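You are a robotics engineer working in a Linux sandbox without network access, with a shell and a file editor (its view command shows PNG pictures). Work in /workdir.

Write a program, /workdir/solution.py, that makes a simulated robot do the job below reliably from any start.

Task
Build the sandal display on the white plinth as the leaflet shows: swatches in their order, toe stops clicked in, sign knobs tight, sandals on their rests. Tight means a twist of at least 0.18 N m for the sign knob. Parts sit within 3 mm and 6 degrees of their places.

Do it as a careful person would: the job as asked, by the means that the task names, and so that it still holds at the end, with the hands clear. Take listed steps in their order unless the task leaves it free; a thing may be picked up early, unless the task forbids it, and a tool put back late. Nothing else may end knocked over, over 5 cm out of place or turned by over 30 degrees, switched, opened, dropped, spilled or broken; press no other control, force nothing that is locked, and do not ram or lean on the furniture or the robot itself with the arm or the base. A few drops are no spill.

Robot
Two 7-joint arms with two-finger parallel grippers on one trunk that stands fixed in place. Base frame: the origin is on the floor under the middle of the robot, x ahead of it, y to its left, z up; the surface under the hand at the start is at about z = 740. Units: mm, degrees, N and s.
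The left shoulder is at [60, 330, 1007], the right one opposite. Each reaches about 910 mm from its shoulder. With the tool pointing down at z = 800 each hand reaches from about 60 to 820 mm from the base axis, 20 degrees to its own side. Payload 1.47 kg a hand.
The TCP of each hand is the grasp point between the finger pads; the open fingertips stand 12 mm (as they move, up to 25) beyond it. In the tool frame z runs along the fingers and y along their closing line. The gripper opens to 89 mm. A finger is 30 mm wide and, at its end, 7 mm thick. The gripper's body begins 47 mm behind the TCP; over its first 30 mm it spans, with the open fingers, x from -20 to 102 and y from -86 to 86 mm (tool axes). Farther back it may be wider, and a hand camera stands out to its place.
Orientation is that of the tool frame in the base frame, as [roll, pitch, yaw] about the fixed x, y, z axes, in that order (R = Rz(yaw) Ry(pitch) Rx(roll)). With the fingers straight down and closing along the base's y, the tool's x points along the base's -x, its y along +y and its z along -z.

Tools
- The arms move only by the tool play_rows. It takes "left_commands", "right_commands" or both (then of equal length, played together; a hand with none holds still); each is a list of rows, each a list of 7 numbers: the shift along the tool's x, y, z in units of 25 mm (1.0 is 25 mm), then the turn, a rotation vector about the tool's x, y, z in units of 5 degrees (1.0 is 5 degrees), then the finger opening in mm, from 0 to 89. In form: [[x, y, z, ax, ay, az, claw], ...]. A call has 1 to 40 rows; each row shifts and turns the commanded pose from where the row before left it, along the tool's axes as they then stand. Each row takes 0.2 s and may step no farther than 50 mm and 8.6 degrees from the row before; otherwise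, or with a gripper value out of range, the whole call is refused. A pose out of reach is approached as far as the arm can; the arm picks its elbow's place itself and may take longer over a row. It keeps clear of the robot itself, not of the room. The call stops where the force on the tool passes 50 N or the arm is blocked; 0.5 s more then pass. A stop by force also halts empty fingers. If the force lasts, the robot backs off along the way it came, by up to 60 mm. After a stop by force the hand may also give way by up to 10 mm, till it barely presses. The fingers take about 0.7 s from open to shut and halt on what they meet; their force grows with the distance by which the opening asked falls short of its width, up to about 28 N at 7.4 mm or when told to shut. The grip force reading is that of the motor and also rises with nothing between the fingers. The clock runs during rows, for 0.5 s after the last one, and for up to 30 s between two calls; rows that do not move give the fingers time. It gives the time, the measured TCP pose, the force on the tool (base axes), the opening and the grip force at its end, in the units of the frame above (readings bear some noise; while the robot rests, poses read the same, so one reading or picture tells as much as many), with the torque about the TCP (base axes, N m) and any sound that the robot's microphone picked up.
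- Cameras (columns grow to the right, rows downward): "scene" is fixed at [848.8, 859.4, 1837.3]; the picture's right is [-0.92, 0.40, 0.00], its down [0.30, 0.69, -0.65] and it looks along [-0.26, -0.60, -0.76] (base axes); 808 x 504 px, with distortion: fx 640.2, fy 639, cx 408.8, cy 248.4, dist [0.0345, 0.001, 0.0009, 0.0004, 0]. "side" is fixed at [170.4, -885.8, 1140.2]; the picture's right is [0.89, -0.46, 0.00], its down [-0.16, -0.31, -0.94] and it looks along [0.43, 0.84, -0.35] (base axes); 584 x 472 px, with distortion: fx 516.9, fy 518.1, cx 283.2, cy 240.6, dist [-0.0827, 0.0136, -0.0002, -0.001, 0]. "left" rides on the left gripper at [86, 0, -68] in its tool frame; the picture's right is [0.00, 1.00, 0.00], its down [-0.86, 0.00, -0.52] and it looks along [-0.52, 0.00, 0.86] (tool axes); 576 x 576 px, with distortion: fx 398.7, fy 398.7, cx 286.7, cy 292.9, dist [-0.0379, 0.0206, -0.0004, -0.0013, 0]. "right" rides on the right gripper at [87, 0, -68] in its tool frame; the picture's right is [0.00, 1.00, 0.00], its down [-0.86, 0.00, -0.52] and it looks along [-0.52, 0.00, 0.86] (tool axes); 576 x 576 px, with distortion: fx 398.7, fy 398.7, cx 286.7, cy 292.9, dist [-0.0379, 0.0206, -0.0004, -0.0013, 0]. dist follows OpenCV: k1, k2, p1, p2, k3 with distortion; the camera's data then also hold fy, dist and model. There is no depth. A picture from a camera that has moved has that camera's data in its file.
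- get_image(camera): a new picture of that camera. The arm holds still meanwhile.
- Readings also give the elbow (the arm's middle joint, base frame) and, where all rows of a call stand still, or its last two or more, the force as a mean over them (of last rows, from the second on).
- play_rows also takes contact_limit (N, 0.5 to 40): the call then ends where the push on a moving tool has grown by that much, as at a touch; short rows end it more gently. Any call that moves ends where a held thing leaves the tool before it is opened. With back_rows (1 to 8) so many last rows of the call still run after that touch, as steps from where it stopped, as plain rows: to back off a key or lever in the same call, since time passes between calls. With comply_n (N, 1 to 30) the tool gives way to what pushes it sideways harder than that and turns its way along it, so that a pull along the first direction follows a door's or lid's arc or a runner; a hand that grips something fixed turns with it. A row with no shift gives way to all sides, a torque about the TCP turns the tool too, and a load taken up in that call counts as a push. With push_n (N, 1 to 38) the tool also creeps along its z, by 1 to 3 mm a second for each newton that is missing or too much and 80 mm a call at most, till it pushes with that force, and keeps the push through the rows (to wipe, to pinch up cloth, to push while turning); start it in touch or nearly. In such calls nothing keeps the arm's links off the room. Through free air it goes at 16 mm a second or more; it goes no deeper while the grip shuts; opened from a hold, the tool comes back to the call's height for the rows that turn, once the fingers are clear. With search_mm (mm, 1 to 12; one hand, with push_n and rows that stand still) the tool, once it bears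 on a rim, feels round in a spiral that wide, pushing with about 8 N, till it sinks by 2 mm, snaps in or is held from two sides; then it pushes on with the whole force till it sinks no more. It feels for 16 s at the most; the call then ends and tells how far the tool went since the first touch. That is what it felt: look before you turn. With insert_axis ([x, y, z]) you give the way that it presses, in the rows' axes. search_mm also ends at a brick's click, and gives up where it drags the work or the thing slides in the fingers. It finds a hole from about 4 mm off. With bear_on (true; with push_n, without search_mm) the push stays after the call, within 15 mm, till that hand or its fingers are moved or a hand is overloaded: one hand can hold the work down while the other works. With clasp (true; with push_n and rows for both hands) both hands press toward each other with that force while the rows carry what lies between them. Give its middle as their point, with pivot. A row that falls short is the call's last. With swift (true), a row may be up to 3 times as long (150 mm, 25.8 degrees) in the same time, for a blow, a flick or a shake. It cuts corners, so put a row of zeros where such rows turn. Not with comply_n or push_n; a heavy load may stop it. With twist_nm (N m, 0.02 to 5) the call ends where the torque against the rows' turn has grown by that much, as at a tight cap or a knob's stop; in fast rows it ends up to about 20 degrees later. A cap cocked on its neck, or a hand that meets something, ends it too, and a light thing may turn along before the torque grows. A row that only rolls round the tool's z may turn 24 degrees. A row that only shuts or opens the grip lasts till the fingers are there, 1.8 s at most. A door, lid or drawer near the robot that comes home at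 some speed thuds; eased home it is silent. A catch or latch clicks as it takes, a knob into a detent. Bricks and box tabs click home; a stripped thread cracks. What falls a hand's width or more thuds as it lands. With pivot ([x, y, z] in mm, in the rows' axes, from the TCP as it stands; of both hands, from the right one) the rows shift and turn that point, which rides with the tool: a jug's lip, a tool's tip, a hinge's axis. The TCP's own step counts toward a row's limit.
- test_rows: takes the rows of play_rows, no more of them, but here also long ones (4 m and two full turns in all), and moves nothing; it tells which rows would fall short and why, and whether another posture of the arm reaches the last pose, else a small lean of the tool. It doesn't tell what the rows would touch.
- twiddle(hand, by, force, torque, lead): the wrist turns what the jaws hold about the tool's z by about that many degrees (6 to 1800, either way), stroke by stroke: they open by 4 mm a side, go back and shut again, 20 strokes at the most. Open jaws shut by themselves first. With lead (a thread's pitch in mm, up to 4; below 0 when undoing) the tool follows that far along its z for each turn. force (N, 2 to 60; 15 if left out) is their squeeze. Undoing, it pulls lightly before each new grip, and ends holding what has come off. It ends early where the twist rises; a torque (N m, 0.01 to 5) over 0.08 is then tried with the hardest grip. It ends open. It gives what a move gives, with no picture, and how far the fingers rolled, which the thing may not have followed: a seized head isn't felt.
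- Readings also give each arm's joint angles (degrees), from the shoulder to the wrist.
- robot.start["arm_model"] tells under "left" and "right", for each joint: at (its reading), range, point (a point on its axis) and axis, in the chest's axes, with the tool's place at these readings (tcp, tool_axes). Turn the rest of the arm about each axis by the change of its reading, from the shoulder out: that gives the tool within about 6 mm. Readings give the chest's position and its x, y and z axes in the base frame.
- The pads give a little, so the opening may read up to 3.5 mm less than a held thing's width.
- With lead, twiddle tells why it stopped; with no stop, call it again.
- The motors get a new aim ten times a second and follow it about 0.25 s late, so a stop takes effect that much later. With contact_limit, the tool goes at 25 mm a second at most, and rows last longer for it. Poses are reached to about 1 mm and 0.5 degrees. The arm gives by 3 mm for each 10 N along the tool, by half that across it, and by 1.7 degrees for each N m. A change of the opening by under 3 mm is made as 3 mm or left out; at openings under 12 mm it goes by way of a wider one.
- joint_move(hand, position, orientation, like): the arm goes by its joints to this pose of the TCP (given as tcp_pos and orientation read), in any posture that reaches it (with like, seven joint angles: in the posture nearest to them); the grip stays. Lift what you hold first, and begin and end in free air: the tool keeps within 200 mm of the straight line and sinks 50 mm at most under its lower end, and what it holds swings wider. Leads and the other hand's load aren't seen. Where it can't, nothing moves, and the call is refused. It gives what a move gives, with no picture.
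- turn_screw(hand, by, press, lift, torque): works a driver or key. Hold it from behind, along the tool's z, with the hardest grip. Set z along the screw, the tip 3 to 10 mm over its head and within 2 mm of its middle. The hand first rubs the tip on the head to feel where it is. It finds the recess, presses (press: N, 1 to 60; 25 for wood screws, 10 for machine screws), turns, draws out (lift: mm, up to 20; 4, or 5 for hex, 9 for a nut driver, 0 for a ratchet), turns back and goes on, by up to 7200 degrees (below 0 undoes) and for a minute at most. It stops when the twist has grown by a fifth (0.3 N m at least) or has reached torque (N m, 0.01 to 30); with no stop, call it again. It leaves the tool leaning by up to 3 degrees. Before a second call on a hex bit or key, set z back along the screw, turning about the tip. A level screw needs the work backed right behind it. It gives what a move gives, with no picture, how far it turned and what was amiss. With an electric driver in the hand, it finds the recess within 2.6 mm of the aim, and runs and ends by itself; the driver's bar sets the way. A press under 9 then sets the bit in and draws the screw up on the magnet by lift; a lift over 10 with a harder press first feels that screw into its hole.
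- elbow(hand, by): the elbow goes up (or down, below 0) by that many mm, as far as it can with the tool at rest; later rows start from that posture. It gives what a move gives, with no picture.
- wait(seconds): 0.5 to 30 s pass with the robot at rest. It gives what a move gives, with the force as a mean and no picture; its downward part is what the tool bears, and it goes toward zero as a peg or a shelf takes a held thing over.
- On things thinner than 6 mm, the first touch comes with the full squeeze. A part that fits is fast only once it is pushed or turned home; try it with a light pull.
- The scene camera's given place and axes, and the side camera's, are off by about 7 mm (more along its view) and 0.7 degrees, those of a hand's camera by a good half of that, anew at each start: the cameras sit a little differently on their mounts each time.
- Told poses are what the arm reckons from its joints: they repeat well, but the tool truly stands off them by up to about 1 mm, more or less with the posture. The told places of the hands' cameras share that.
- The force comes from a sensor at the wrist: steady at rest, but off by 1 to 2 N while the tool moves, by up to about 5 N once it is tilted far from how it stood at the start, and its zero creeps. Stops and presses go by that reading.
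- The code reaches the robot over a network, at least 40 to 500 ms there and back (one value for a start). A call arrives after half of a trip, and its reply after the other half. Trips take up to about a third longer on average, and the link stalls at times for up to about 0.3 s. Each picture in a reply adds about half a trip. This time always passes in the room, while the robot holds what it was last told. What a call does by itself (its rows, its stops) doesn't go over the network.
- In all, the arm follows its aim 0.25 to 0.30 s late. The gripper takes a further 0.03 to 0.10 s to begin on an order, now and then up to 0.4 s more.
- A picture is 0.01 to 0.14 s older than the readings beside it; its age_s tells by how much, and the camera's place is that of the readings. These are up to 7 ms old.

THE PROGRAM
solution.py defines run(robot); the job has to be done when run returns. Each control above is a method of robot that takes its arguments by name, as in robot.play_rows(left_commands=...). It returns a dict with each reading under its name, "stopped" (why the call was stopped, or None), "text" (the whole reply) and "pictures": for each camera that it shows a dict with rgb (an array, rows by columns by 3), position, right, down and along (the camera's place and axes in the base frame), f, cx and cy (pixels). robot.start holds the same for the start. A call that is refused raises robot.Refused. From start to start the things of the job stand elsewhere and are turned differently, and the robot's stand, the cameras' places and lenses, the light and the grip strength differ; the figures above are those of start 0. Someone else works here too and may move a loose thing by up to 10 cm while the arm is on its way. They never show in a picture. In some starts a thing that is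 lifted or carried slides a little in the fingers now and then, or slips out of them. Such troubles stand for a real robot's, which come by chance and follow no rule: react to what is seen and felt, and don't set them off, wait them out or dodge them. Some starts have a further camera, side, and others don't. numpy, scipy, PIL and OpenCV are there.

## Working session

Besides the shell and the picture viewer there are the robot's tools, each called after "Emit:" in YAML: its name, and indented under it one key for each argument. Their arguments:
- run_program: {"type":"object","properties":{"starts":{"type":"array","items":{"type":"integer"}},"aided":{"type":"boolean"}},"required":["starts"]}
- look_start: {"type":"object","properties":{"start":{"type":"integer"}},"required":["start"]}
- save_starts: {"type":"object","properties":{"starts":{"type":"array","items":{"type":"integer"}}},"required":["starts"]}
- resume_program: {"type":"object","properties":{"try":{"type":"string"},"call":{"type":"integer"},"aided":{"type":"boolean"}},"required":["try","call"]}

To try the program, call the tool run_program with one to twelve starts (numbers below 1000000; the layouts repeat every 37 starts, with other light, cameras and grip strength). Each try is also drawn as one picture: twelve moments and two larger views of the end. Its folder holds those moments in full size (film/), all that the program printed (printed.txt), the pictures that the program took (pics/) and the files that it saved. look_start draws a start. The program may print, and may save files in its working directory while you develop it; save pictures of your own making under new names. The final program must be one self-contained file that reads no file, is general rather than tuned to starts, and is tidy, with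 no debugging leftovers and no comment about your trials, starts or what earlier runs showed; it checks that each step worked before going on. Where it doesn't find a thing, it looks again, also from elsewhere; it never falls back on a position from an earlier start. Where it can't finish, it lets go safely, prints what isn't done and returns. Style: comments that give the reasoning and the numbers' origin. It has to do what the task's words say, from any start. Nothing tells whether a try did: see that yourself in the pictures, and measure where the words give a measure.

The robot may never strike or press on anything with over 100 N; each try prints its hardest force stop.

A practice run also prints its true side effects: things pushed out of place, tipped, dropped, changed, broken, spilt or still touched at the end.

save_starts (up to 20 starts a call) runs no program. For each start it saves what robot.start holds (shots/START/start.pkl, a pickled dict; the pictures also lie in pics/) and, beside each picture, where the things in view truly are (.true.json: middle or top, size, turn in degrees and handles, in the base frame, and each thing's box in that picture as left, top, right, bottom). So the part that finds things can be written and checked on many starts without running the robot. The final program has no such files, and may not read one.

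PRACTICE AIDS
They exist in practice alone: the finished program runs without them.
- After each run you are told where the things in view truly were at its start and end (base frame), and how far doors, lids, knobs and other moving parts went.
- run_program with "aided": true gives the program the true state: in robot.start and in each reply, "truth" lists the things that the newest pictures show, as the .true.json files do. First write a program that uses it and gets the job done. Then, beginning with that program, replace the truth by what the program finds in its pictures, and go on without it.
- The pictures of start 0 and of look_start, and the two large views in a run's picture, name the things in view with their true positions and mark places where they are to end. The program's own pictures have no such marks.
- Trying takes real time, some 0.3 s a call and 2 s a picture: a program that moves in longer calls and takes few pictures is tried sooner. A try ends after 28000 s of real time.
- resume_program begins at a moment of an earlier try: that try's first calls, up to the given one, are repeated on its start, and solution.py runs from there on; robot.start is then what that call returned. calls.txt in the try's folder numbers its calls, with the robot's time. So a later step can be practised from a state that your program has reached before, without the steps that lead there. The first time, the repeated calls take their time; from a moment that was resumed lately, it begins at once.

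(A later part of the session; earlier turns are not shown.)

```bash
cd /workdir; cat src/j_builder.py src/z_run.py dev/full.py
```

```text
# ----------------------------------------------------------------------------------------------
# Building: the leaflet's steps, with the two-handed press of a toe stop and the turning of a knob.
# ----------------------------------------------------------------------------------------------

SIDES = {1: 'left', -1: 'right'}
POST_HEIGHT = {1: 55.0, -1: 85.0}      # the leaflet has the short post on the left
SLOT_DEPTH = 11.0
SIGN_Z, ROD_TOP = 134.5, 205.0         # on the poles' shoulders
KNOB_Z, THREAD = 190.5, 6.0            # a knob's foot when tight, and how far it is screwed down (pitch 1 mm)
SAG = pose((-0.6, 0, 1.3), spin(Y * -5))       # a rest hangs toe down by the play of its tenon
SANDAL_X = 3.5
STOP_PROUD = 2.8                       # a toe stop's shoulder over the rest before it clicks
TIGHT = 0.24                           # N m: the 0.18 asked for, and the torque reading's scatter twice over


class Builder(Porter):
    def __init__(self, robot):
        super().__init__(robot)
        self.swatches = {colour: swatch(colour) for colour in PRINTED}
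        self.holder, self.ticket, self.sign = holder(), ticket(), sign()
        self.posts = {1: post('short post', POST_HEIGHT[1]), -1: post('long post', POST_HEIGHT[-1])}
        self.rests, self.stops, self.poles, self.knobs = (
            {side: make(f'{word} {name}') for side, word in SIDES.items()}
            for make, name in ((rest, 'shoe rest'), (stop, 'toe stop'), (pole, 'sign pole'), (knob, 'sign knob')))
        self.sandals = {side: sandal(f'{word} sandal', side) for side, word in SIDES.items()}
        groups = (self.swatches, self.posts, self.rests, self.stops, self.poles, self.knobs, self.sandals)
        self.parts = [self.holder, self.ticket, self.sign] + [part for group in groups for part in group.values()]
        self.order = []

    def steps(self):
        """The leaflet's steps in their order, as words and what does them."""
        steps = [('finding the plinth and the parts, and reading the leaflet', self.take_stock)]
        steps += [(f'swatch {k + 1} of 5', functools.partial(self.set_swatch, k)) for k in range(len(WELLS))]
        steps += [('ticket holder', self.set_holder), ('ticket', self.set_ticket)]
        for words, work in (('post', self.set_post), ('shoe rest', self.set_rest), ('toe stop', self.set_stop),
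                            ('sign pole', self.set_pole), ('sign', None), ('sign knob', self.set_knob),
                            ('sandal', self.set_sandal)):
            steps += [(f'{word} {words}', functools.partial(work, side)) for side, word in SIDES.items()] if work else [
                (words, self.set_sign)]
        return steps

    def take_stock(self):
        views = self.find_kit()
        # These come standing in their racks; each is looked at before it is gripped.
        racked = [(self.ticket, pose((-144.5, 406, -13), spin(Y * 4)))]
        for side in SIDES:
            racked += [(self.posts[side], pose((20, side * RACK_Y, -14))), (self.poles[side], pose((75, side * RACK_Y, -14))),
                       (self.stops[side], pose((-35, side * RACK_Y, 6))),
                       (self.rests[side], pose((-9.9, side * PEG_Y, -3), spin(Y * -3.5)))]
        for part, T in racked:
            part.pose, part.sure = self.kit @ T, True
        for group in ([*self.sandals.values(), self.sign],
                      [part for part in self.swatches.values() if part.colour != 'black'],
                      [self.holder, self.swatches['black'], *self.knobs.values()]):
            self.spot(group, views)
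        leftward = [0 if part.pose is None else part.pose[1, 3] - self.kit[1, 3] for part in self.knobs.values()]
        if leftward[0] < leftward[1]:
            self.knobs[1].pose, self.knobs[-1].pose = self.knobs[-1].pose, self.knobs[1].pose
        self.unseen = self.unseen[:0]
        self.order = self.read_leaflet()

    def on_plinth(self, part, x, y, z, depth, **options):
        return Place(self.kit @ pose((x, y, z)) @ part.alike(), depth, **options)

    def set_swatch(self, k):
        part = self.swatches[self.order[k]]
        self.bring(part, self.on_plinth(part, *WELLS[k], -SEAT_DEPTH, SEAT_DEPTH))

    def set_holder(self):
        self.bring(self.holder, self.on_plinth(self.holder, *RECESS, -SEAT_DEPTH, SEAT_DEPTH, fine=True))

    def set_ticket(self):
        """It keeps its print toward the robot, as it has in its stand.

        The slot's play would let it lean by 7 degrees. Put against one rim with a slight lean that
        way, it has its foot on the same side and stays within half of that."""
        leaning = pose((0, 0, 26 - SLOT_DEPTH), spin(Y * 2))
        self.holder.pose = max(self.holder.pose @ self.holder.alike(), key=lambda T: T[:3, 0] @ self.kit[:3, 0])
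        self.bring(self.ticket, Place(leaning[None], SLOT_DEPTH, self.holder, settles=pose(R=spin(Y * -2)), nudge=0.8 * X))

    def set_post(self, side):
        self.bring(self.posts[side], self.on_plinth(self.posts[side], 0, side * POST_Y, 0, 22.5))

    def rest_place(self, side):
        return self.on_plinth(self.rests[side], 0, side * POST_Y, POST_HEIGHT[side], 18, settles=SAG)

    def set_rest(self, side):
        self.rests[side].play = (1.5, 1.5, 0.3, 1, 0.7, 5)
        self.bring(self.rests[side], self.rest_place(side))

    def set_stop(self, side):
        part, base, snaps = self.stops[side], self.rests[side], self.link.snaps
        # Of the pin's 8.5 mm, 4.5 are put in; that keeps it up, and it drops the rest of its way by itself.
        loose = Place(pose(TOE_HOLE + Z * 4) @ part.alike(), 4.5, base, wobbly=True, yields=True, lean=15,
                      settles=pose(Z * (STOP_PROUD - 4)))
        for _ in range(3):
            self.bring(part, loose)
            if self.link.snaps == snaps:
                self.click(part, base, self.rest_place(side).goals()[0])
            if self.link.snaps > snaps:
                self.square(base, self.rest_place(side))
                part.pose = base.pose @ pose(TOE_HOLE)
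                return
            part.sure = False
        raise Trouble(f'the {part.name} does not click in')

    def fingertip_poses(self, arm, point, normal, leans, obstacles):
        """Poses in which the shut fingers touch a point of a face with their lowest edge, the easiest first."""
        rolls, leans = np.reshape(np.meshgrid(np.arange(-165, 166, 15), leans), (2, -1))
        axes = tool_axes(arm.bearing(point) + rolls, leans)
        tips = oblong(15, 7, fingertip(0)) @ np.swapaxes(axes, 1, 2)
        heights = tips @ normal
        touching = heights < heights.min(1, keepdims=True) + 2
        contact = (tips * touching[..., None]).sum(1) / touching.sum(1, keepdims=True)
        tools = pose(point - contact + normal * (contact @ normal - heights.min(1))[:, None], axes)
        gaps, strain = np.transpose([arm.room(shifted(tools, Z * up), hand_boxes(0), obstacles) for up in (8, APPROACH)], (1, 0, 2))
        cost = np.where(gaps.min(0) > 4, 10 * strain.max(0) + 0.1 * np.abs(leans) + np.abs(rolls) / 60, np.inf)
        return [(cost[k], tools[k]) for k in np.argsort(cost) if np.isfinite(cost[k])]

    def pressing_poses(self, stop_top, heel, normal, without):
        """Which arm presses and which holds down, and their poses: the easiest pairs that keep clear of each other."""
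        pairs, around = [], self.surroundings(without)
        for presser in self.arms:
            helper = self.other(presser)
            for cost, tool in self.fingertip_poses(presser, stop_top, Z, (0,), around)[:10]:
                taken = grown(np.vstack([presser.body(shifted(tool, Z * up), hand_boxes(0)) for up in (0, 30)]), 20)
                for more, other in self.fingertip_poses(helper, heel, normal, (0, 15, 25, 35, -15, -25), np.vstack([around, taken]))[:2]:
                    pairs.append((cost + more, presser, tool, helper, other))
        return [pair[1:] for pair in sorted(pairs, key=lambda pair: pair[0])]

    def click(self, part, base, level):
        """Press a toe stop home. The toe hangs free, so the other hand holds the heel down meanwhile."""
        level = pose(level[:3, 3], spin(Z * yaw_of(base.pose)))
        top, heel = apply(level, [TOE_HOLE + Z * (STOP_HEIGHT + STOP_PROUD), (90, 0, rest_top(90))])
        normal = level[:3, :3] @ spin(Y * -REST_SLOPE) @ Z
        for presser, tool, helper, other in self.pressing_poses(top, heel, normal, [part, base])[:8]:
            try:
                self.use(presser)
                self.go(presser, shifted(tool, Z * 30), 0.0)
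                self.go(helper, shifted(other, Z * 30), 0.0)
                break
            except Trouble as trouble:
                log('  click poses', trouble)  #DEV
        else:
            raise Trouble(f'the hands find no room to press the {part.name} in')
        hands, homes = (presser, helper), [shifted(tool, Z * 1.5), other]
        helper.straight_to(other, mm=2.5)
        helper.settle(other)
        presser.straight_to(homes[0], mm=6, contact_limit=TOUCH)
        presser.settle(pose((*tool[:2, 3], presser.tool()[2, 3]), tool[:3, :3]))
        zeros, aimed, snaps = [arm.read('contact_force')[2] for arm in hands], np.zeros((2, 3)), self.link.snaps

        def both(shifts, count):
            rows = {f'{arm.name}_commands': arm.shift_rows(by, np.linalg.norm(by) / count * 1.001)[:count] + arm.still(2)
                    for arm, by in zip(hands, shifts)}
            return self.link.call('play_rows', **rows)['stopped']

        # Each arm gives by about 0.6 mm for each newton, and sideways too. The steps make up for
        # that, so that the rest stays level. The robot would break off at 50 N.
        for _ in range(24):
            forces = [arm.read('contact_force')[2] - zero for arm, zero in zip(hands, zeros)]
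            if self.link.snaps > snaps or forces[0] > 39:
                log('  press', np.round(forces, 1), [(arm.tool() - home)[:3, 3] for arm, home in zip(hands, homes)], self.link.snaps - snaps, presser.width())  #DEV
                break
            shifts = 0.7 * np.array([(home - arm.tool())[:3, 3] for arm, home in zip(hands, homes)])
            shifts[0, 2] = -2.5
            shifts[1, 2] = np.clip(shifts[1, 2] - 2.0 * (forces[0] > 1.5), -4, 1) * (forces[1] < 42)
            aimed += shifts
            if both(shifts, 2):
                aimed[:] = 0
                break
        both(-aimed + [Z * 4, Z * 0.01], 8)
        presser.straight_to(shifted(tool, Z * 30))
        helper.shift(Z * 14, mm=2)
        helper.straight_to(shifted(other, Z * 30))
        self.park(helper)

    def square(self, part, place):
        """Turn a rest straight on its post, if need be, by shutting the fingers on it."""
        for _ in range(3):
            points = apply(part.pose, [(-130, 0, 5), (0, 0, 26), (90, 0, 42)])
            arm = self.use(self.nearer(part.middle()))
            if not self.confirm(part, self.look(arm, points, 290, from_new_side([], 0), [part]), part.play):
                raise Trouble(f'the {part.name} is no longer on its post')
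            askew = wrap(yaw_of(part.pose) - yaw_of(self.kit))
            log('askew', askew, truth_error(part))  #DEV
            if abs(askew) < 1.2:
                return
            seen, part.pose = part.pose, place.goals()[0] @ place.settles
            errand = self.plan(part, Place(part.pose[None]))
            if not errand:
                part.pose = seen
                break
            tool = part.pose @ errand.grip.tool
            errand.arm.follow(errand.way, errand.opening)
            errand.arm.straight_to(tool, mm=6, contact_limit=6)
            errand.arm.settle(tool)
            errand.arm.grip(0)
            errand.arm.grip(errand.opening)
            self.withdraw(errand.arm)
        if not place.has(part):
            raise Trouble(f'the {part.name} stays askew')

    def set_pole(self, side):
        self.check_plinth()
        self.bring(self.poles[side], self.on_plinth(self.poles[side], POLE_X, side * POLE_Y, 0, 27, wobbly=True))

    def set_sign(self):
        self.sign.play = (1.5, 1.5, 0.2, 0.2, 1, 0.7)
        self.bring(self.sign, self.on_plinth(self.sign, POLE_X, 0, SIGN_Z, ROD_TOP - SIGN_Z, wobbly=True))

    def set_knob(self, side):
        part = self.knobs[side]
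        end = np.sign(self.sign.pose[:3, 1] @ self.kit[:3, 1]) * side * POLE_Y
        loose = pose((0, end, KNOB_Z + THREAD - SIGN_Z)) @ part.alike()
        self.bring(part, Place(loose, ROD_TOP - KNOB_Z - THREAD, self.sign, wobbly=True, fine=True))
        self.tighten(part)

    def stroke_for(self, part):
        """An arm over a knob, and the stroke that it has: the tool's pose at its start, and its angle.

        Where the knob is too far for an upright hand, the hand leans and circles round it."""
        foot, obstacles = part.pose[:3, 3], self.surroundings([part, self.sign])
        rolls = np.arange(160, -161, -8)
        for lean, arm in itertools.product((0, 10, 20, 30, 38), sorted(self.arms, key=lambda a: abs(a.shoulder[1] - foot[1]))):
            axes = tool_axes(arm.bearing(foot) + rolls, lean)
            tools = pose(foot + Z * (4.5 + 15 * np.sin(np.radians(lean))) - fingertip(27) * axes[..., 2], axes)
            posture = Posture(arm.shoulder, tools)
            free = arm.room(shifted(tools, Z * -THREAD), hand_boxes(27, 37), obstacles)[0] > 1.8
            free &= (posture.stretch < 632) & (np.abs(posture.roll) < 165)
            runs = [list(run) for good, run in itertools.groupby(range(len(rolls)), free.__getitem__) if good]
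            run = max(runs, key=len, default=[])
            while len(run) > 11:
                way = self.way_to(self.use(arm), backed(tools[run[0]], APPROACH), 37.0)
                if way and arm.reaches(way + [Stance.near(tools[k], way[-1].heading + rolls[k] - rolls[run[0]]) for k in run[::3] + run[-1:]]):
                    arm.follow(way, 37.0)
                    log('stroke', arm.name, lean, rolls[run[0]], rolls[run[-1]])  #DEV
                    return arm, tools[run[0]], float(rolls[run[0]] - rolls[run[-1]])
                run = run[2:-2]
        raise Trouble(f'no hand can turn the {part.name}')

    def tighten(self, part):
        """Screw a knob down, stroke by stroke, and then ease it on till the wrist feels it tight."""
        arm, start, stroke = self.stroke_for(part)
        before = part.pose
        if not self.confirm(part, self.snap(arm), (2, 2, 0.3, 0.2, 0.2, 1)):
            raise Trouble(f'the {part.name} is no longer on its rod')
        centre, start = part.pose[:3, 3], shifted(start, (part.pose - before)[:3, 3] * (1, 1, 0))

        def turn(degrees, per_row, still=1, **options):
            here, count = arm.tool(), max(1, int(np.ceil(abs(degrees) / per_row)))
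            poses = np.array([turned(here, spin(Z * degrees * k / count), centre) for k in range(1, count + 1)])
            return arm.play(rows_through(here, poses, arm.opening) + arm.still(still), **options)

        def twist():
            return (arm.read('ft_torque') + np.cross(arm.tool()[:3, 3] - centre, arm.read('contact_force')) / 1000)[2]

        def gone():
            return heading - arm.stance().heading

        arm.straight_to(start, mm=6, contact_limit=6)
        heading, total, felt = arm.stance().heading, 0.0, []

        def tight():
            """Two readings show it, or the pads have been slipping for a while at a lesser twist that will do."""
            return len(felt) > 1 and (np.mean(felt[-2:]) > TIGHT or np.sum(np.array(felt) > TIGHT - 0.04) > 14)

        while not tight() and total < 360 * (THREAD + 3):
            arm.settle(shifted(start, Z * -min(total / 360, THREAD)), 0.6)
            arm.play(arm.still(3))
            zero = twist()
            arm.grip(0)
            if not -4 < arm.width() - 27 < 2:
                break
            seated = bool(felt) or bool(turn(-stroke, ROW_DEGREES, twist_nm=0.1)['stopped'])
            log('  stroke', round(total), round(gone()), round(twist() - zero, 3), arm.read('contact_force'), (arm.tool() - start)[:3, 3], seated)  #DEV
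            while seated and not tight() and gone() < stroke - 4:
                turn(-4, 4, still=3)
                felt.append(twist() - zero)
            log('  ease', round(gone()), np.round(np.array(felt) * 100).astype(int).tolist()) if seated else 0  #DEV
            if np.max(felt, initial=0) < 0.08:
                felt = []                      # something else had stopped the stroke
            total += gone()
            arm.grip(37)
            if not tight():
                turn(gone(), 24, swift=True)
        arm.grip(37)
        self.withdraw(arm)
        part.pose = shifted(part.pose, Z * -THREAD)
        if not tight():
            raise Trouble(f'the {part.name} does not get tight')

    def set_sandal(self, side):
        """The leaflet's plan has the middle of the sandal over the post."""
        on_slope = pose((SANDAL_X, 0, rest_top(SANDAL_X)), spin(Y * -REST_SLOPE))
        self.bring(self.sandals[side], Place(on_slope[None], base=self.rests[side]))

    def clear_hands(self):
        for work in [self.recover] + [functools.partial(self.park, arm) for arm in self.arms]:
            try:
                work()
            except Trouble as trouble:
                print(f'While taking the hands away: {trouble}.')


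def run(robot):
    builder = Builder(robot)
    steps = builder.steps()
    try:
        while steps:
            steps[0][1]()
            steps.pop(0)
    except Trouble as trouble:
        print(f'Stopped: {trouble}. Not done: {", ".join(words for words, _ in steps)}.')
    else:
        print('The sandal display is built.')
    builder.clear_hands()


# ---- development harness ----
import pickle, io, time, base64, traceback, zlib
np.set_printoptions(suppress=True, precision=1, linewidth=250, legacy='1.25')
DEV = dict(calls=0, t=0, views=[], shows=[], truth={}, states={}, builder=None, moves=[])
LOGF = open('log.txt', 'w')
def log(*a):
    print('%4d %4.0f' % (DEV['calls'], DEV['t']), *[round(float(x), 2) if isinstance(x, (float, np.floating)) else x for x in a], file=LOGF, flush=True)
class Counting:
    def __init__(self, robot): self.r, self.start, self.Refused = robot, robot.start, robot.Refused
    def __getattr__(self, name):
        def call(**k):
            DEV['calls'] += 1
            reply = getattr(self.r, name)(**k)
            DEV['t'] = reply.get('t', DEV['t'])
            if name == 'test_rows' and 'fall short' in reply['text']: log('    test_rows:', reply['text'][:150].replace('\n', ' ').replace('hand would fall short',''))
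            return reply
        return call
def trace(name, arguments, reply):
    extra = [x for x in reply['text'].split('\n') if x and not x.startswith(('t:', 'left_', 'right_', 'chest', 'stops so far', 'stopped', 'hardest')) and 'joints allow' not in x]
    stopped = reply.get('stopped')
    if stopped and 'changed by as much' in stopped: stopped = None
    if name != 'get_image' and (stopped or extra): log('    >', name, (stopped or '')[:200], [x[:160] for x in extra])
    if name in ('play_rows', 'elbow', 'joint_move'): DEV['moves'].append((DEV['calls'], name, arguments, {k: v for k, v in reply.items() if k.endswith(('angles', 'elbow', 'tcp_pos', 'orientation', 'stopped'))}))
    if reply.get('truth') is not None and name == 'get_image': DEV['truth'] = reply['truth']
def keep(view, arm, bench):
    DEV['views'].append(dict(call=DEV['calls'], hand=arm.name, told=view.told, told_tool=view.told_tool, opening=view.opening, focal=view.focal, centre=view.centre, dist=view.dist, others=view.others, truth=DEV['truth']))
def show(part, T, view, bench, text):
    m = Match(part.shape, T, view, (), 2); size = 260
    uv = view.project(apply(T, part.shape.vertices)); uv = np.clip(uv, -50, 626); c = (uv.min(0) + uv.max(0)) / 2; r = min(np.ptp(uv, axis=0).max() / 2 + 35, 320); s = size / (2 * r)
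    M = np.array([[s, 0, size / 2 - s * c[0]], [0, s, size / 2 - s * c[1]]])
    im = cv2.warpAffine(((view.rgb / 255.) ** 0.7 * 255).astype(np.uint8), M, (size, size), flags=cv2.INTER_CUBIC)
    for p, st, o in zip(m.pixels, m.strength, m.offset):
        q = M[:, :2] @ p + M[:, 2]; good = st * np.exp(-.5 * (o / 1.2) ** 2) > 0.35
        cv2.circle(im, (int(q[0] * 8), int(q[1] * 8)), 7, (0, 255, 0) if good else (255, 0, 255), -1, cv2.LINE_AA, 3)
    for k, t in enumerate(('%d %s' % (DEV['calls'], part.name), text)): cv2.putText(im, t, (3, 13 + 14 * k), 0, 0.45, (255, 255, 0), 1)
    DEV['shows'].append((DEV['calls'], part.name, text, cv2.imencode('.jpg', im[..., ::-1])[1].tobytes()))
def truth_error(part, T=None):
    T = part.pose if T is None else T
    if T is None or not DEV['truth']: return ''
    key = part.name.split()[-1]; c = corners(part.shape.boxes).reshape(-1, 3); p = apply(T, (c.min(0) + c.max(0)) / 2)
    near = [t for t in DEV['truth'] if key in t['name']]
    if not near: return ''
    t = min(near, key=lambda t: np.linalg.norm(p - t['centre']))
    return '{err %s tilt %.0f/%.0f yaw %.0f/%.0f}' % (p - t['centre'], angle(T[:3, 2], Z), t['tilt'], yaw_of(T), t['yaw'])
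def state_of(b):
    return dict(kit=b.kit, leaflet=b.leaflet, unseen=b.unseen, order=b.order, seats=[dict(a.seat.__dict__) for a in b.arms], openings=[a.opening for a in b.arms],
                parts={p.name: {k: v for k, v in p.__dict__.items() if k in ('pose', 'sure', 'lost_at', 'play', 'seats')} for p in b.parts}, call=DEV['calls'])
RESUME = None
LAST = None
def run(robot):
    t0 = time.process_time(); first = 0; state = None
    if RESUME:
        first, state, start = pickle.loads(zlib.decompress(base64.b64decode(RESUME))); DEV['calls'] = state['call']
        for k, v in start.items(): robot.start.setdefault(k, v)
    DEV['start'] = {k: v for k, v in robot.start.items() if k not in ('pictures', 'truth', 'text')}
    b = DEV['builder'] = Builder(Counting(robot)); steps = b.steps(); result = 'DONE'
    if state:
        b.kit, b.leaflet, b.unseen, b.order = state['kit'], state['leaflet'], state['unseen'], state['order']
        for a, s, o in zip(b.arms, state['seats'], state['openings']): a.seat.__dict__.update(s); a.opening = o
        for p in b.parts: p.__dict__.update(state['parts'][p.name])
    try:
        for k, (words, work) in list(enumerate(steps))[first:LAST]:
            DEV['states'][k] = pickle.loads(pickle.dumps(state_of(b))); log('=====', k, words)
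            work()
        DEV['states'][k + 1] = state_of(b)
        if LAST is None: b.clear_hands()
    except Exception as e:
        result = 'FAILED at %d %s: %r' % (k, words, e); log(traceback.format_exc())
    DEV['final'] = state_of(b); DEV.pop('builder')
    pickle.dump(DEV, open('data.pkl', 'wb'))
    print(result, 'cpu %.0f t %.0f calls %d' % (time.process_time() - t0, DEV['t'], DEV['calls']))
# practice drops: DROPS maps a part's name to the number of carried rows after which the fingers open
DROPS = {}
_play = Arm.play
def dropping_play(arm, rows, **options):
    name = arm.part.name if arm.part else None
    if name in DROPS and not options and np.abs(np.array(rows)[:, :6]).sum() > 0:
        if DROPS[name] < len(rows):
            k = DROPS.pop(name); wide = min(arm.span + 22, 89)
            rows = rows[:k] + [[*r[:6], wide] for r in rows[k:k + 2]] + [[0] * 6 + [wide]] * 2 + [[0] * 7] * 3
            reply = _play(arm, rows); log('DROPPED', name, apply(inverse(DEV['builder'].kit), apply(arm.tool() @ arm.held, arm.part.shape.middle)))
            return dict(reply, stopped='the held thing left the tool')
        DROPS[name] -= len(rows)
    return _play(arm, rows, **options)
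Arm.play = dropping_play
```

```bash
cd /workdir; cat src/f_parts.py
```

```text
# ----------------------------------------------------------------------------------------------
# The parts: how each can lie, how it can be gripped, and how it is found.
# ----------------------------------------------------------------------------------------------


class Grip:
    """A tool pose in a part's frame, the width between the pads, and a cost in seconds.

    The hand may close in rolled a little to one side; the pads then tip the part square to them."""

    def __init__(self, tool, width, cost, roll=0.0):
        self.tool, self.width, self.cost = tool, width, cost
        self.closing_in = turned(tool, spin(X * roll), apply(tool, Z * (fingertip(width) - 5)))


def grips(width, patch, tips, angles, frame=np.eye(4), cost=0.0):
    """Grips that close along a frame's y on a patch, given by its half width along x and its range along z.

    tips are the x and the z that the middle of the fingertips' edge may have. At angle 0 the
    fingers come down the frame's z. Only what lies 2 mm inside the pads' rim counts as held."""
    x, z = np.meshgrid(np.linspace(-patch[0], patch[0], 9), np.linspace(*patch[1], 25))
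    points, out = np.c_[x.ravel(), np.zeros(x.size), z.ravel()], []
    for turn, x, z in itertools.product(angles, *tips):
        axes = tool_axes(0, turn)
        across, _, along = ((points - (x, 0, z)) @ axes).T
        share = np.mean((np.abs(across) < 13) & (along < -2) & (along > -36))
        if share > 0.15:
            tool = frame @ pose((x, 0, z) - fingertip(width) * axes[:, 2], axes)
            out.append(Grip(tool, width, cost + 0.08 * abs(turn) + 0.15 * abs(x) + 3 * max(0.45 / share - 1, 0) ** 2))
    return out


def both_ways(width, patch, tips, angles, frame, cost=0.0):
    """The same grips with the camera on either side."""
    return [grip for turn in (0, 180) for grip in grips(width, patch, tips, angles, frame @ pose(R=spin(Z * turn)), cost)]


def clear_grips(holds, shape):
    """Those of some equally wide grips to which the hand can come without running into the part itself."""
    tools, hand = np.array([grip.tool for grip in holds]), hand_boxes(holds[0].width + 6)
    gaps = np.min([clearance(moved(hand, backed(tools, mm)), shape.boxes) for mm in (0, 20)], axis=0)
    return [grip for grip, gap in zip(holds, gaps) if gap > 0.5]


def flipped(shape, turn):
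    """The motion that turns a part about the middle of its main box."""
    return turned(np.eye(4), spin(turn), shape.boxes[0, 0])


class Part:
    def __init__(self, name, shape, colour, holds, lies, turns=1, doubles=(), proof=0.38):
        """lies are the turns that lay it down from upright. It is alike in so many turns about
        its z (24 stands for a round part), and nearly alike when turned into one of its doubles.
        It counts as seen where the pictures bear out the share proof of its edges."""
        self.name, self.shape, self.colour, self.turns, self.proof = name, shape, colour, turns, proof
        self.grips = [grip for width in {grip.width for grip in holds}
                      for grip in clear_grips([grip for grip in holds if grip.width == width], shape)]
        self.lies = [spin(turn) for turn in lies]
        self.doubles = [flipped(shape, turn) for turn in doubles]
        self.stands = shape.size.max() < 60 and shape.size.min() > 19      # by itself, on a flat top
        self.straight = shape.boxes[0, 1].max() > 25                       # has long, straight edges
        self.play = (1.5, 1.5, 0.1, 0.1, 0.1, 1)       # how far it may be shifted and turned in its seat
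        self.pose = None
        self.sure = False                      # whether it has been seen there from close by
        self.lost_at = None                    # where to begin a search
        self.seats = []                        # poses that it may have slid back into when it fell

    def boxes(self):
        return moved(self.shape.boxes, self.pose)

    def middle(self):
        return apply(self.pose, self.shape.middle)

    def alike(self):
        return pose(R=spin(np.arange(self.turns)[:, None] * Z * 360 / self.turns))

    def miss(self, target):
        """How far it is from a pose: mm at its middle, and degrees."""
        off = np.linalg.norm(self.middle() - apply(target, self.shape.middle))
        if self.turns == 24:
            return off, angle(self.pose[:3, 2], target[:3, 2])
        return off, np.linalg.norm(spin_of((inverse(self.pose) @ target @ self.alike())[:, :3, :3]), axis=1).min()

    def tilt(self):
        return angle(self.pose[:3, 2], Z)

    def lose(self, at, seats=()):
        self.pose, self.sure, self.lost_at, self.seats = None, False, at, list(seats)

    def evidence(self, T, views, obstacles):
        """Pixels of edge that speak for a pose, less those that are missing.

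        Each view is fitted by itself, so that the cameras' own small errors do not count."""
        total = 0.0
        for view in views:
            own = fit(self.shape, T, [view], obstacles, (2, 2, 2, 4, 4, 4), (4, 3, 2, 2))[0]
            match = Match(self.shape, own, view, grown(obstacles, -0.8), 2)
            total += match.support(width=0.7) - 0.35 * match.length.sum()
            if self.name == 'sign':
                total += 500 * lettering(own, view, obstacles)
        return total


def lettering(T, view, obstacles):
    """Correlation of the sign's face with the ink of its words, which both faces bear alike."""
    ink = np.array(list('16545627844326645652002863237524736857620155563773353666459636664694496443795862'), float)
    face = np.sign(apply(inverse(T), view.eye)[0])
    y, z = np.meshgrid(np.linspace(-98.75, 98.75, len(ink)) * face, np.arange(20, 37, 2))
    points = apply(T, np.stack([np.full(y.shape, 7 * face), y, z], -1))
    shown = view.shows(points[4], obstacles)
    if shown.sum() < 40 or abs(unit(view.eye - points[4, 40]) @ T[:3, 0]) < 0.3:
        return 0.0
    return np.corrcoef(view.sample(view.picture(), view.project(points))[..., 0].mean(0)[shown], ink[shown])[0, 1]


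UP, OVER = (0, 0, 0), (0, 180, 0)
ACROSS = pose(R=spin(Z * 90))
SLANTS = (0, 10, -10, 20, -20, 30, -30, 38, -38, 45, -45, 55, -55)
ALL_ROUND = SLANTS + (180,) + tuple(sign * turn for turn in (5, 15, 70, 90, 102, 112, 125, 135, 145) for sign in (1, -1))
OFF_CENTRE = (0, 6, -6, 10.5, -10.5)


def rolled(width, patch, height):
    """Grips for a round part so close to a pole that the hand must lean past it sideways."""
    return [Grip(grip.tool, width, grip.cost + 10, roll) for roll in (10, -10)
            for grip in grips(width, patch, ((11.5, -11.5), (height,)), (0, 5, -5, 10, -10))]


def end_to_end(height):
    """Grips on the two ends of a round part that lies on its side; they serve to fetch it nearer."""
    return grips(height, (5, (-5, 5)), ((0, 8, -8), (-9, -5)), (0,), pose((0, 0, height / 2), spin(X * 90)), 6)


def swatch(colour):
    side = (0, (1.3, 19.5))
    holds = grips(26, side, (OFF_CENTRE, (6, 10, 12.7, 14.5)), ALL_ROUND) + rolled(26, side, 11) + end_to_end(24)
    return Part(f'{colour} swatch', swatch_shape(colour), colour, holds, [UP, (0, 27, 0), (0, 90, 0)], 24, [OVER])


def holder():
    patch, tips = (12, (0, 26)), (OFF_CENTRE, (6, 10.5, 13, 17))
    holds = grips(24, patch, tips, ALL_ROUND, ACROSS) + grips(50, patch, tips, ALL_ROUND, cost=1.5)
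    holds += [grip for turn in (0, 180) for grip in both_ways(
        26, (13, (-12, 12)), ((0,), (-8, -3)), SLANTS[:9], pose((0, 0, 13), spin(Z * turn) @ spin(Y * 90)) @ ACROSS, 6)]
    return Part('ticket holder', holder_shape(), 'black', holds, [UP, (0, 90, 0), (90, 0, 0)], 2,
                [(0, 90, 0), (0, 180, 0), (0, 270, 0)])


def ticket():
    holds = both_ways(2, (13, (28, 42)), ((0,), (26,)), SLANTS[:7], ACROSS)
    return Part('ticket', ticket_shape(), 'yellow', holds, [(0, 90, 0)])


def crosswise(width, heights):
    """Grips square to a bar, for when it lies; the fingertips stop 2.5 mm short of what it lies on."""
    tips = (width / 2 - 2.5, 2.5 - width / 2)
    return [grip for z in heights for grip in grips(width, (width / 2, (z - 10, z + 10)), (tips, (z,)), (90, -90, 78, -78, 102, -102))]


def post(name, height):
    holds = grips(16, (8, (height - 20, height)), ((0, 5, -5), (height - 20, height - 14)), SLANTS + (65, -65))
    return Part(name, post_shape(height), None, holds + crosswise(16, (10, height / 2, height - 10)), [(0, 90, 0)], 4, [OVER])


def rest(name):
    """It is taken across its plate; on its side by the plate's faces, and on its back by the boss."""
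    holds = [grip for x, cost in ((7, 0), (-20, 2), (30, 2), (-55, 8), (62, 8)) for grip in both_ways(
        54, (13, (-8, 0)), ((0,), (-11,)), SLANTS[:9], pose((x, 0, rest_top(x))), cost)]
    for x, roll in itertools.product((-80, -40, 40, 75), (90, -90)):
        frame = pose((x, 0, rest_top(x) - 4), spin(Y * -REST_SLOPE) @ spin(X * roll))
        holds += both_ways(8, (13, (10, 27)), ((0,), (6,)), SLANTS[:7], frame, 12)
    for frame in (pose(R=spin(OVER)), pose(R=spin(OVER)) @ ACROSS):
        holds += both_ways(31, (13, (-14, 0)), ((0,), (-12,)), SLANTS[:7], frame, 12)
    return Part(name, rest_shape(), 'brown', holds, [(0, -1, 0), (0, 20, 0), (90, 0, 0), (-90, 0, 0), (0, 189, 0)])


def stop(name):
    holds = grips(12.7, (0, (0, 19.5)), ((0, 3, -3, 6, -6), (7, 11, 13)), SLANTS + (65, -65)) + crosswise(12.7, (10,))
    return Part(name, stop_shape(), 'brass', holds, [(0, 90, 0)], 24, [OVER], proof=0.42)


def pole(name):
    holds = [grip for z, cost in ((110, 0), (85, 2), (60, 6)) for grip in grips(
        12, (6, (z, z + 20)), ((0, 3, -3, 6, -6), (z,)), SLANTS[5:] + (65, -65), cost=cost)]
    return Part(name, pole_shape(), None, holds + crosswise(12, (15, 40, 70, 100, 124)), [(0, 90, 0)], 4, [OVER])


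def sign():
    """It is taken by its faces, or by its long edges where it lies flat."""
    holds = []
    for y in (0, 25, -25, 50, -50, 75, -75):
        holds += grips(14, (13, (34, 56)), ((0,), (32, 38, 44)), SLANTS + (50, -50, 62, -62), pose((0, y, 0)) @ ACROSS,
                       (y / 30) ** 2)
        holds += both_ways(56, (13, (-7, 7)), ((0,), (-4, 0)), SLANTS[:9], pose((0, y, 28), spin(Y * 90)) @ ACROSS,
                           15 + (y / 30) ** 2)
    return Part('sign', sign_shape(), 'teal', holds, [UP, (0, 90, 0)], 2, [OVER])


def knob(name):
    rim = (0, (6, 20))
    holds = grips(27, rim, (OFF_CENTRE, (6.5, 10, 13)), ALL_ROUND) + rolled(27, rim, 9) + end_to_end(20)
    return Part(name, knob_shape(), 'black', holds, [UP, (0, 45, 0), (0, 90, 0), OVER], 24, proof=0.27)


def sandal(name, side):
    holds = both_ways(51, (13, (0, 14)), ((0,), (3, 7)), SLANTS[:9], sandal_waist(side))
    return Part(name, sandal_shape(side), 'tan', holds, [UP])


def guesses(part, views, kit, area, count, heights):
    """Resting poses, at these heights over the table, whose footprints cover the part's colour in the views."""
    cell = 3.0
    x, y = np.meshgrid(np.arange(*area[0], cell), np.arange(*area[1], cell), indexing='ij')
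    floor, found = floor_height(x, y), []
    compact = part.shape.size.max() < 60
    for lie, height in itertools.product(part.lies, heights):
        body = (corners(part.shape.boxes).reshape(-1, 3) - part.shape.middle) @ lie.T
        points = apply(kit, np.stack([x, y, floor + height - body[:, 2].min()], -1))
        votes, seen = np.zeros(x.shape, np.float32), np.full(x.shape, 0.3, np.float32)
        for view in views:
            shown = view.shows(points.reshape(-1, 3)).reshape(x.shape)
            votes += view.sample(view.colour(part.colour), view.project(points)) * shown
            seen += shown
        votes /= seen
        for yaw in range(0, 360 // part.turns if abs(lie[2, 2]) > 0.999 else 360, 45 if compact else 10):
            reach = int(np.linalg.norm(body[:, :2], axis=1).max() / cell) + 5
            outline = (body @ spin(Z * yaw).T)[:, 1::-1] / cell + reach
            inside = np.zeros((2 * reach + 1,) * 2, np.uint8)
            cv2.fillConvexPoly(inside, cv2.convexHull(outline.round().astype(np.int32)), 1)
            around = cv2.dilate(inside, np.ones((7, 7))) - inside
            kernel = inside / inside.sum() - 0.6 * around / around.sum()
            score = cv2.filter2D(votes, -1, kernel, borderType=cv2.BORDER_CONSTANT)
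            for _ in range(count):
                i, j = np.unravel_index(score.argmax(), score.shape)
                found.append((score[i, j], pose(points[i, j], kit[:3, :3] @ spin(Z * yaw) @ lie) @ pose(-part.shape.middle)))
                score[np.hypot(x - x[i, j], y - y[i, j]) < 28] = 0
    found.sort(key=lambda entry: -entry[0])
    return [T for score, T in found[:(250 if compact else 14) * count] if score > max(0.1, 0.35 * found[0][0])]


def straight_edges(views, colour, shortest, longest):
    """The two ends of each straight edge in space that at least three of the views agree on."""
    finder, rays, found = cv2.createLineSegmentDetector(), [], [np.zeros((0, 2, 3))]
    for view in views:
        images = [view.rgb[..., 0], view.rgb[..., 2]] + ([view.colour(colour) * 90] if colour else [])
        ends = [finder.detect(image.astype(np.uint8))[0] for image in images]
        ends = np.vstack([lines for lines in ends if lines is not None]).reshape(-1, 2, 2)
        ends = ends[(np.linalg.norm(ends[:, 0] - ends[:, 1], axis=1) > 18)
                    & (view.sample(view.news, np.linspace(ends[:, 0], ends[:, 1], 9)).mean(0) > 0.5)]
        rays.append(view.rays(ends).reshape(-1, 2, 3))

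    def overlap(ends, view, segments):
        """How much of each edge and each segment coincide along the segment, as the view has them."""
        toward = unit(ends - view.eye) - segments[:, None, 0]
        along = segments[:, 1] - segments[:, 0]
        low, high = np.moveaxis(np.sort((toward * along[:, None]).sum(-1) / (along ** 2).sum(1)[:, None], axis=-1), -1, 0)
        return (np.minimum(high, 1) - np.maximum(low, 0)) / (np.maximum(high, 1) - np.minimum(low, 0))

    planes = [unit(np.cross(ends[:, 0], ends[:, 1])) for ends in rays]
    for a, b in itertools.combinations(range(len(views)), 2):
        depth = ((views[b].eye - views[a].eye) @ planes[b].T)[:, None] / np.einsum('nek,mk->nme', rays[a], planes[b])
        ends = views[a].eye + depth[..., None] * rays[a][:, None]
        length = np.linalg.norm(ends[..., 0, :] - ends[..., 1, :], axis=-1)
        ends = ends[(length > shortest) & (length < longest) & (depth.min(-1) > 60) & (depth.max(-1) < 800)
                    & (np.abs(planes[a] @ planes[b].T) < 0.99) & (overlap(ends, views[b], rays[b]) > 0.45)]
        agreed = np.zeros(len(ends), bool)
        for c in set(range(len(views))) - {a, b}:
            off = np.abs(unit(ends - views[c].eye) @ planes[c].T).max(1) * views[c].focal[0]
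            agreed |= ((off < 6) & (overlap(ends[:, None], views[c], rays[c]) > 0.25)).any(1)
        found.append(ends[agreed])
    return np.vstack(found)


def poses_on_edges(part, views, kit, area):
    """Poses, however tilted, that lay a long edge of the part's main box on a straight edge in the views."""
    middle, half, *axes = part.shape.boxes[0]
    frame = pose(middle, np.roll(axes, 2 - half.argmax(), axis=0).T)           # its z runs along the long edges
    across, length = np.roll(half, 2 - half.argmax())[:2], 2 * half.max()
    edges = straight_edges(views, part.colour, 0.35 * length, 1.15 * length)
    x, y, z = apply(inverse(kit), edges.mean(1)).T
    edges = edges[(x > area[0][0]) & (x < area[0][1]) & (y > area[1][0]) & (y < area[1][1]) & (z < 200)]
    along = np.vstack([edges[:, 1] - edges[:, 0], edges[:, 0] - edges[:, 1]])
    level = unit(np.cross(Z, along) + 1e-6 * Y)
    lines = pose(np.tile(edges.mean(1), (2, 1)), np.stack([np.cross(level, unit(along)), level, unit(along)], -1))
    spare = np.maximum(length - np.linalg.norm(along, axis=1), 0)[:, None] / 2 * Z
    return np.concatenate([lines @ pose(R=spin(Z * roll)) @ pose((*(across * corner), 0) + end * spare) @ inverse(frame)
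                           for roll in range(0, 360 // part.turns, 30) for end in (1, -1)
                           for corner in itertools.product((1, -1), repeat=2)])


def poses_on_end(kit, area):
    """A bar that drops foot first may stay standing anywhere."""
    x, y, yaw = np.mgrid[area[0][0]:area[0][1]:4, area[1][0]:area[1][1]:4, 0:90:30].reshape(3, -1)
    return kit @ pose(np.c_[x, y, floor_height(x, y)], spin(yaw[:, None] * Z))


def likeliest(part, poses, views, obstacles):
    """Of many poses, a few distinct ones whose edges run most like the pictures' edges there."""
    shape, score = part.shape, np.zeros(len(poses))
    points, steps = (values[shape.sharp][::max(1, shape.sharp.sum() // 70)] for values in (shape.points, shape.steps))
    for view in views:
        blue = np.log(view.picture()[..., 2] + 20)
        gx, gy = cv2.Sobel(blue, -1, 1, 0), cv2.Sobel(blue, -1, 0, 1)
        # Directions at twice their angle, so that an edge counts alike whichever side is the brighter.
        grain = np.dstack([gy * gy - gx * gx, -2 * gx * gy]) / (np.hypot(gx, gy) + 0.3)[..., None] ** 2
        grain = cv2.GaussianBlur(grain, (0, 0), 2) * (view.news * view.open)[..., None]
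        grain[[0, -1]] = grain[:, [0, -1]] = 0
        for at in range(0, len(poses), 3000):
            some = poses[at:at + 3000]
            here, ahead, inner = (view.project(p @ np.swapaxes(some[:, :3, :3], 1, 2) + some[:, None, :3, 3])
                                  for p in (points, points + steps, 0.7 * points + 0.3 * shape.middle))
            u, v = np.moveaxis(unit(ahead - here), -1, 0)
            score[at:at + 3000] += (view.sample(grain, here) * np.dstack([u * u - v * v, 2 * u * v])).sum(2).mean(1)
            if part.colour:
                score[at:at + 3000] += 0.5 * view.sample(view.colour(part.colour), inner).mean(1)
    poses, kept = poses[np.argsort(-score)[:6000]], []
    poses = poses[clearance(moved(grown(shape.boxes, -4), poses), obstacles, 1) > 0]
    while len(poses) and len(kept) < 45:
        kept.append(poses[0])
        apart = (poses - poses[0])[:, :3] @ np.c_[shape.vertices, np.ones(len(shape.vertices))].T
        poses = poses[np.abs(apart).max((1, 2)) > 7]
    return kept


def sightings(part, views, kit, obstacles, area, count, fallen=False):
    """Distinct places where the part may be, as (share of its edges found, pose), the best first.

    A fallen part may lean on anything, or sit in a seat again; that search needs discounted views."""
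    def fitted(T, reaches):
        point = apply(T, part.shape.middle)
        near = sorted((view for view in views if view.shows(point[None])[0]),
                      key=lambda view: np.linalg.norm(view.eye - point))[:4]
        if not near:
            return 0.0, T
        scale = max(1.0, 350 / np.linalg.norm(near[0].eye - point))
        T, share, length = fit(part.shape, T, near, obstacles, ANY_POSE if fallen else (20, 20, 3, 12, 12, 20),
                               (scale * reaches[0],) + reaches)
        # Little of an outline proves little, and nothing stands in the table or hangs in the air.
        low = apply(inverse(kit) @ T, part.shape.vertices)
        over = (low[:, 2] - floor_height(low[:, 0], low[:, 1])).min()
        share *= min(1.0, length / 200) * ramp(over, -12, -3) * (1.0 if fallen else ramp(over, 45, 25))
        if fallen:
            share *= ramp(clearance(moved(part.shape.boxes, T)[None], obstacles)[0], 14, 6)
            share *= ramp(np.mean([view.shows(apply(T, part.shape.points)).mean() for view in near]), 0.3, 0.7)
        return share, T

    def distinct(entries, each):
        kept = []
        for share, T in sorted(entries, key=lambda entry: -entry[0]):
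            point = apply(T, part.shape.middle)
            if share > 0.15 and sum(np.linalg.norm(apply(other, part.shape.middle) - point) < 15 for _, other in kept) < each:
                kept.append((share, T))
        return kept

    poses = guesses(part, views, kit, area, count, (0, 18, 36) if fallen else (0,)) if part.colour else []
    if fallen:
        poses += part.seats
        if part.straight:
            poses += likeliest(part, poses_on_edges(part, views, kit, area), views, obstacles)
        if part.straight and not part.colour:
            poses += likeliest(part, poses_on_end(kit, area), views, obstacles)[:15]
    rough = distinct([fitted(T, (7, 3)) for T in poses], 4)
    return distinct([fitted(T, (3, 2, 2)) for _, T in rough[:6 * count]], 1)
```

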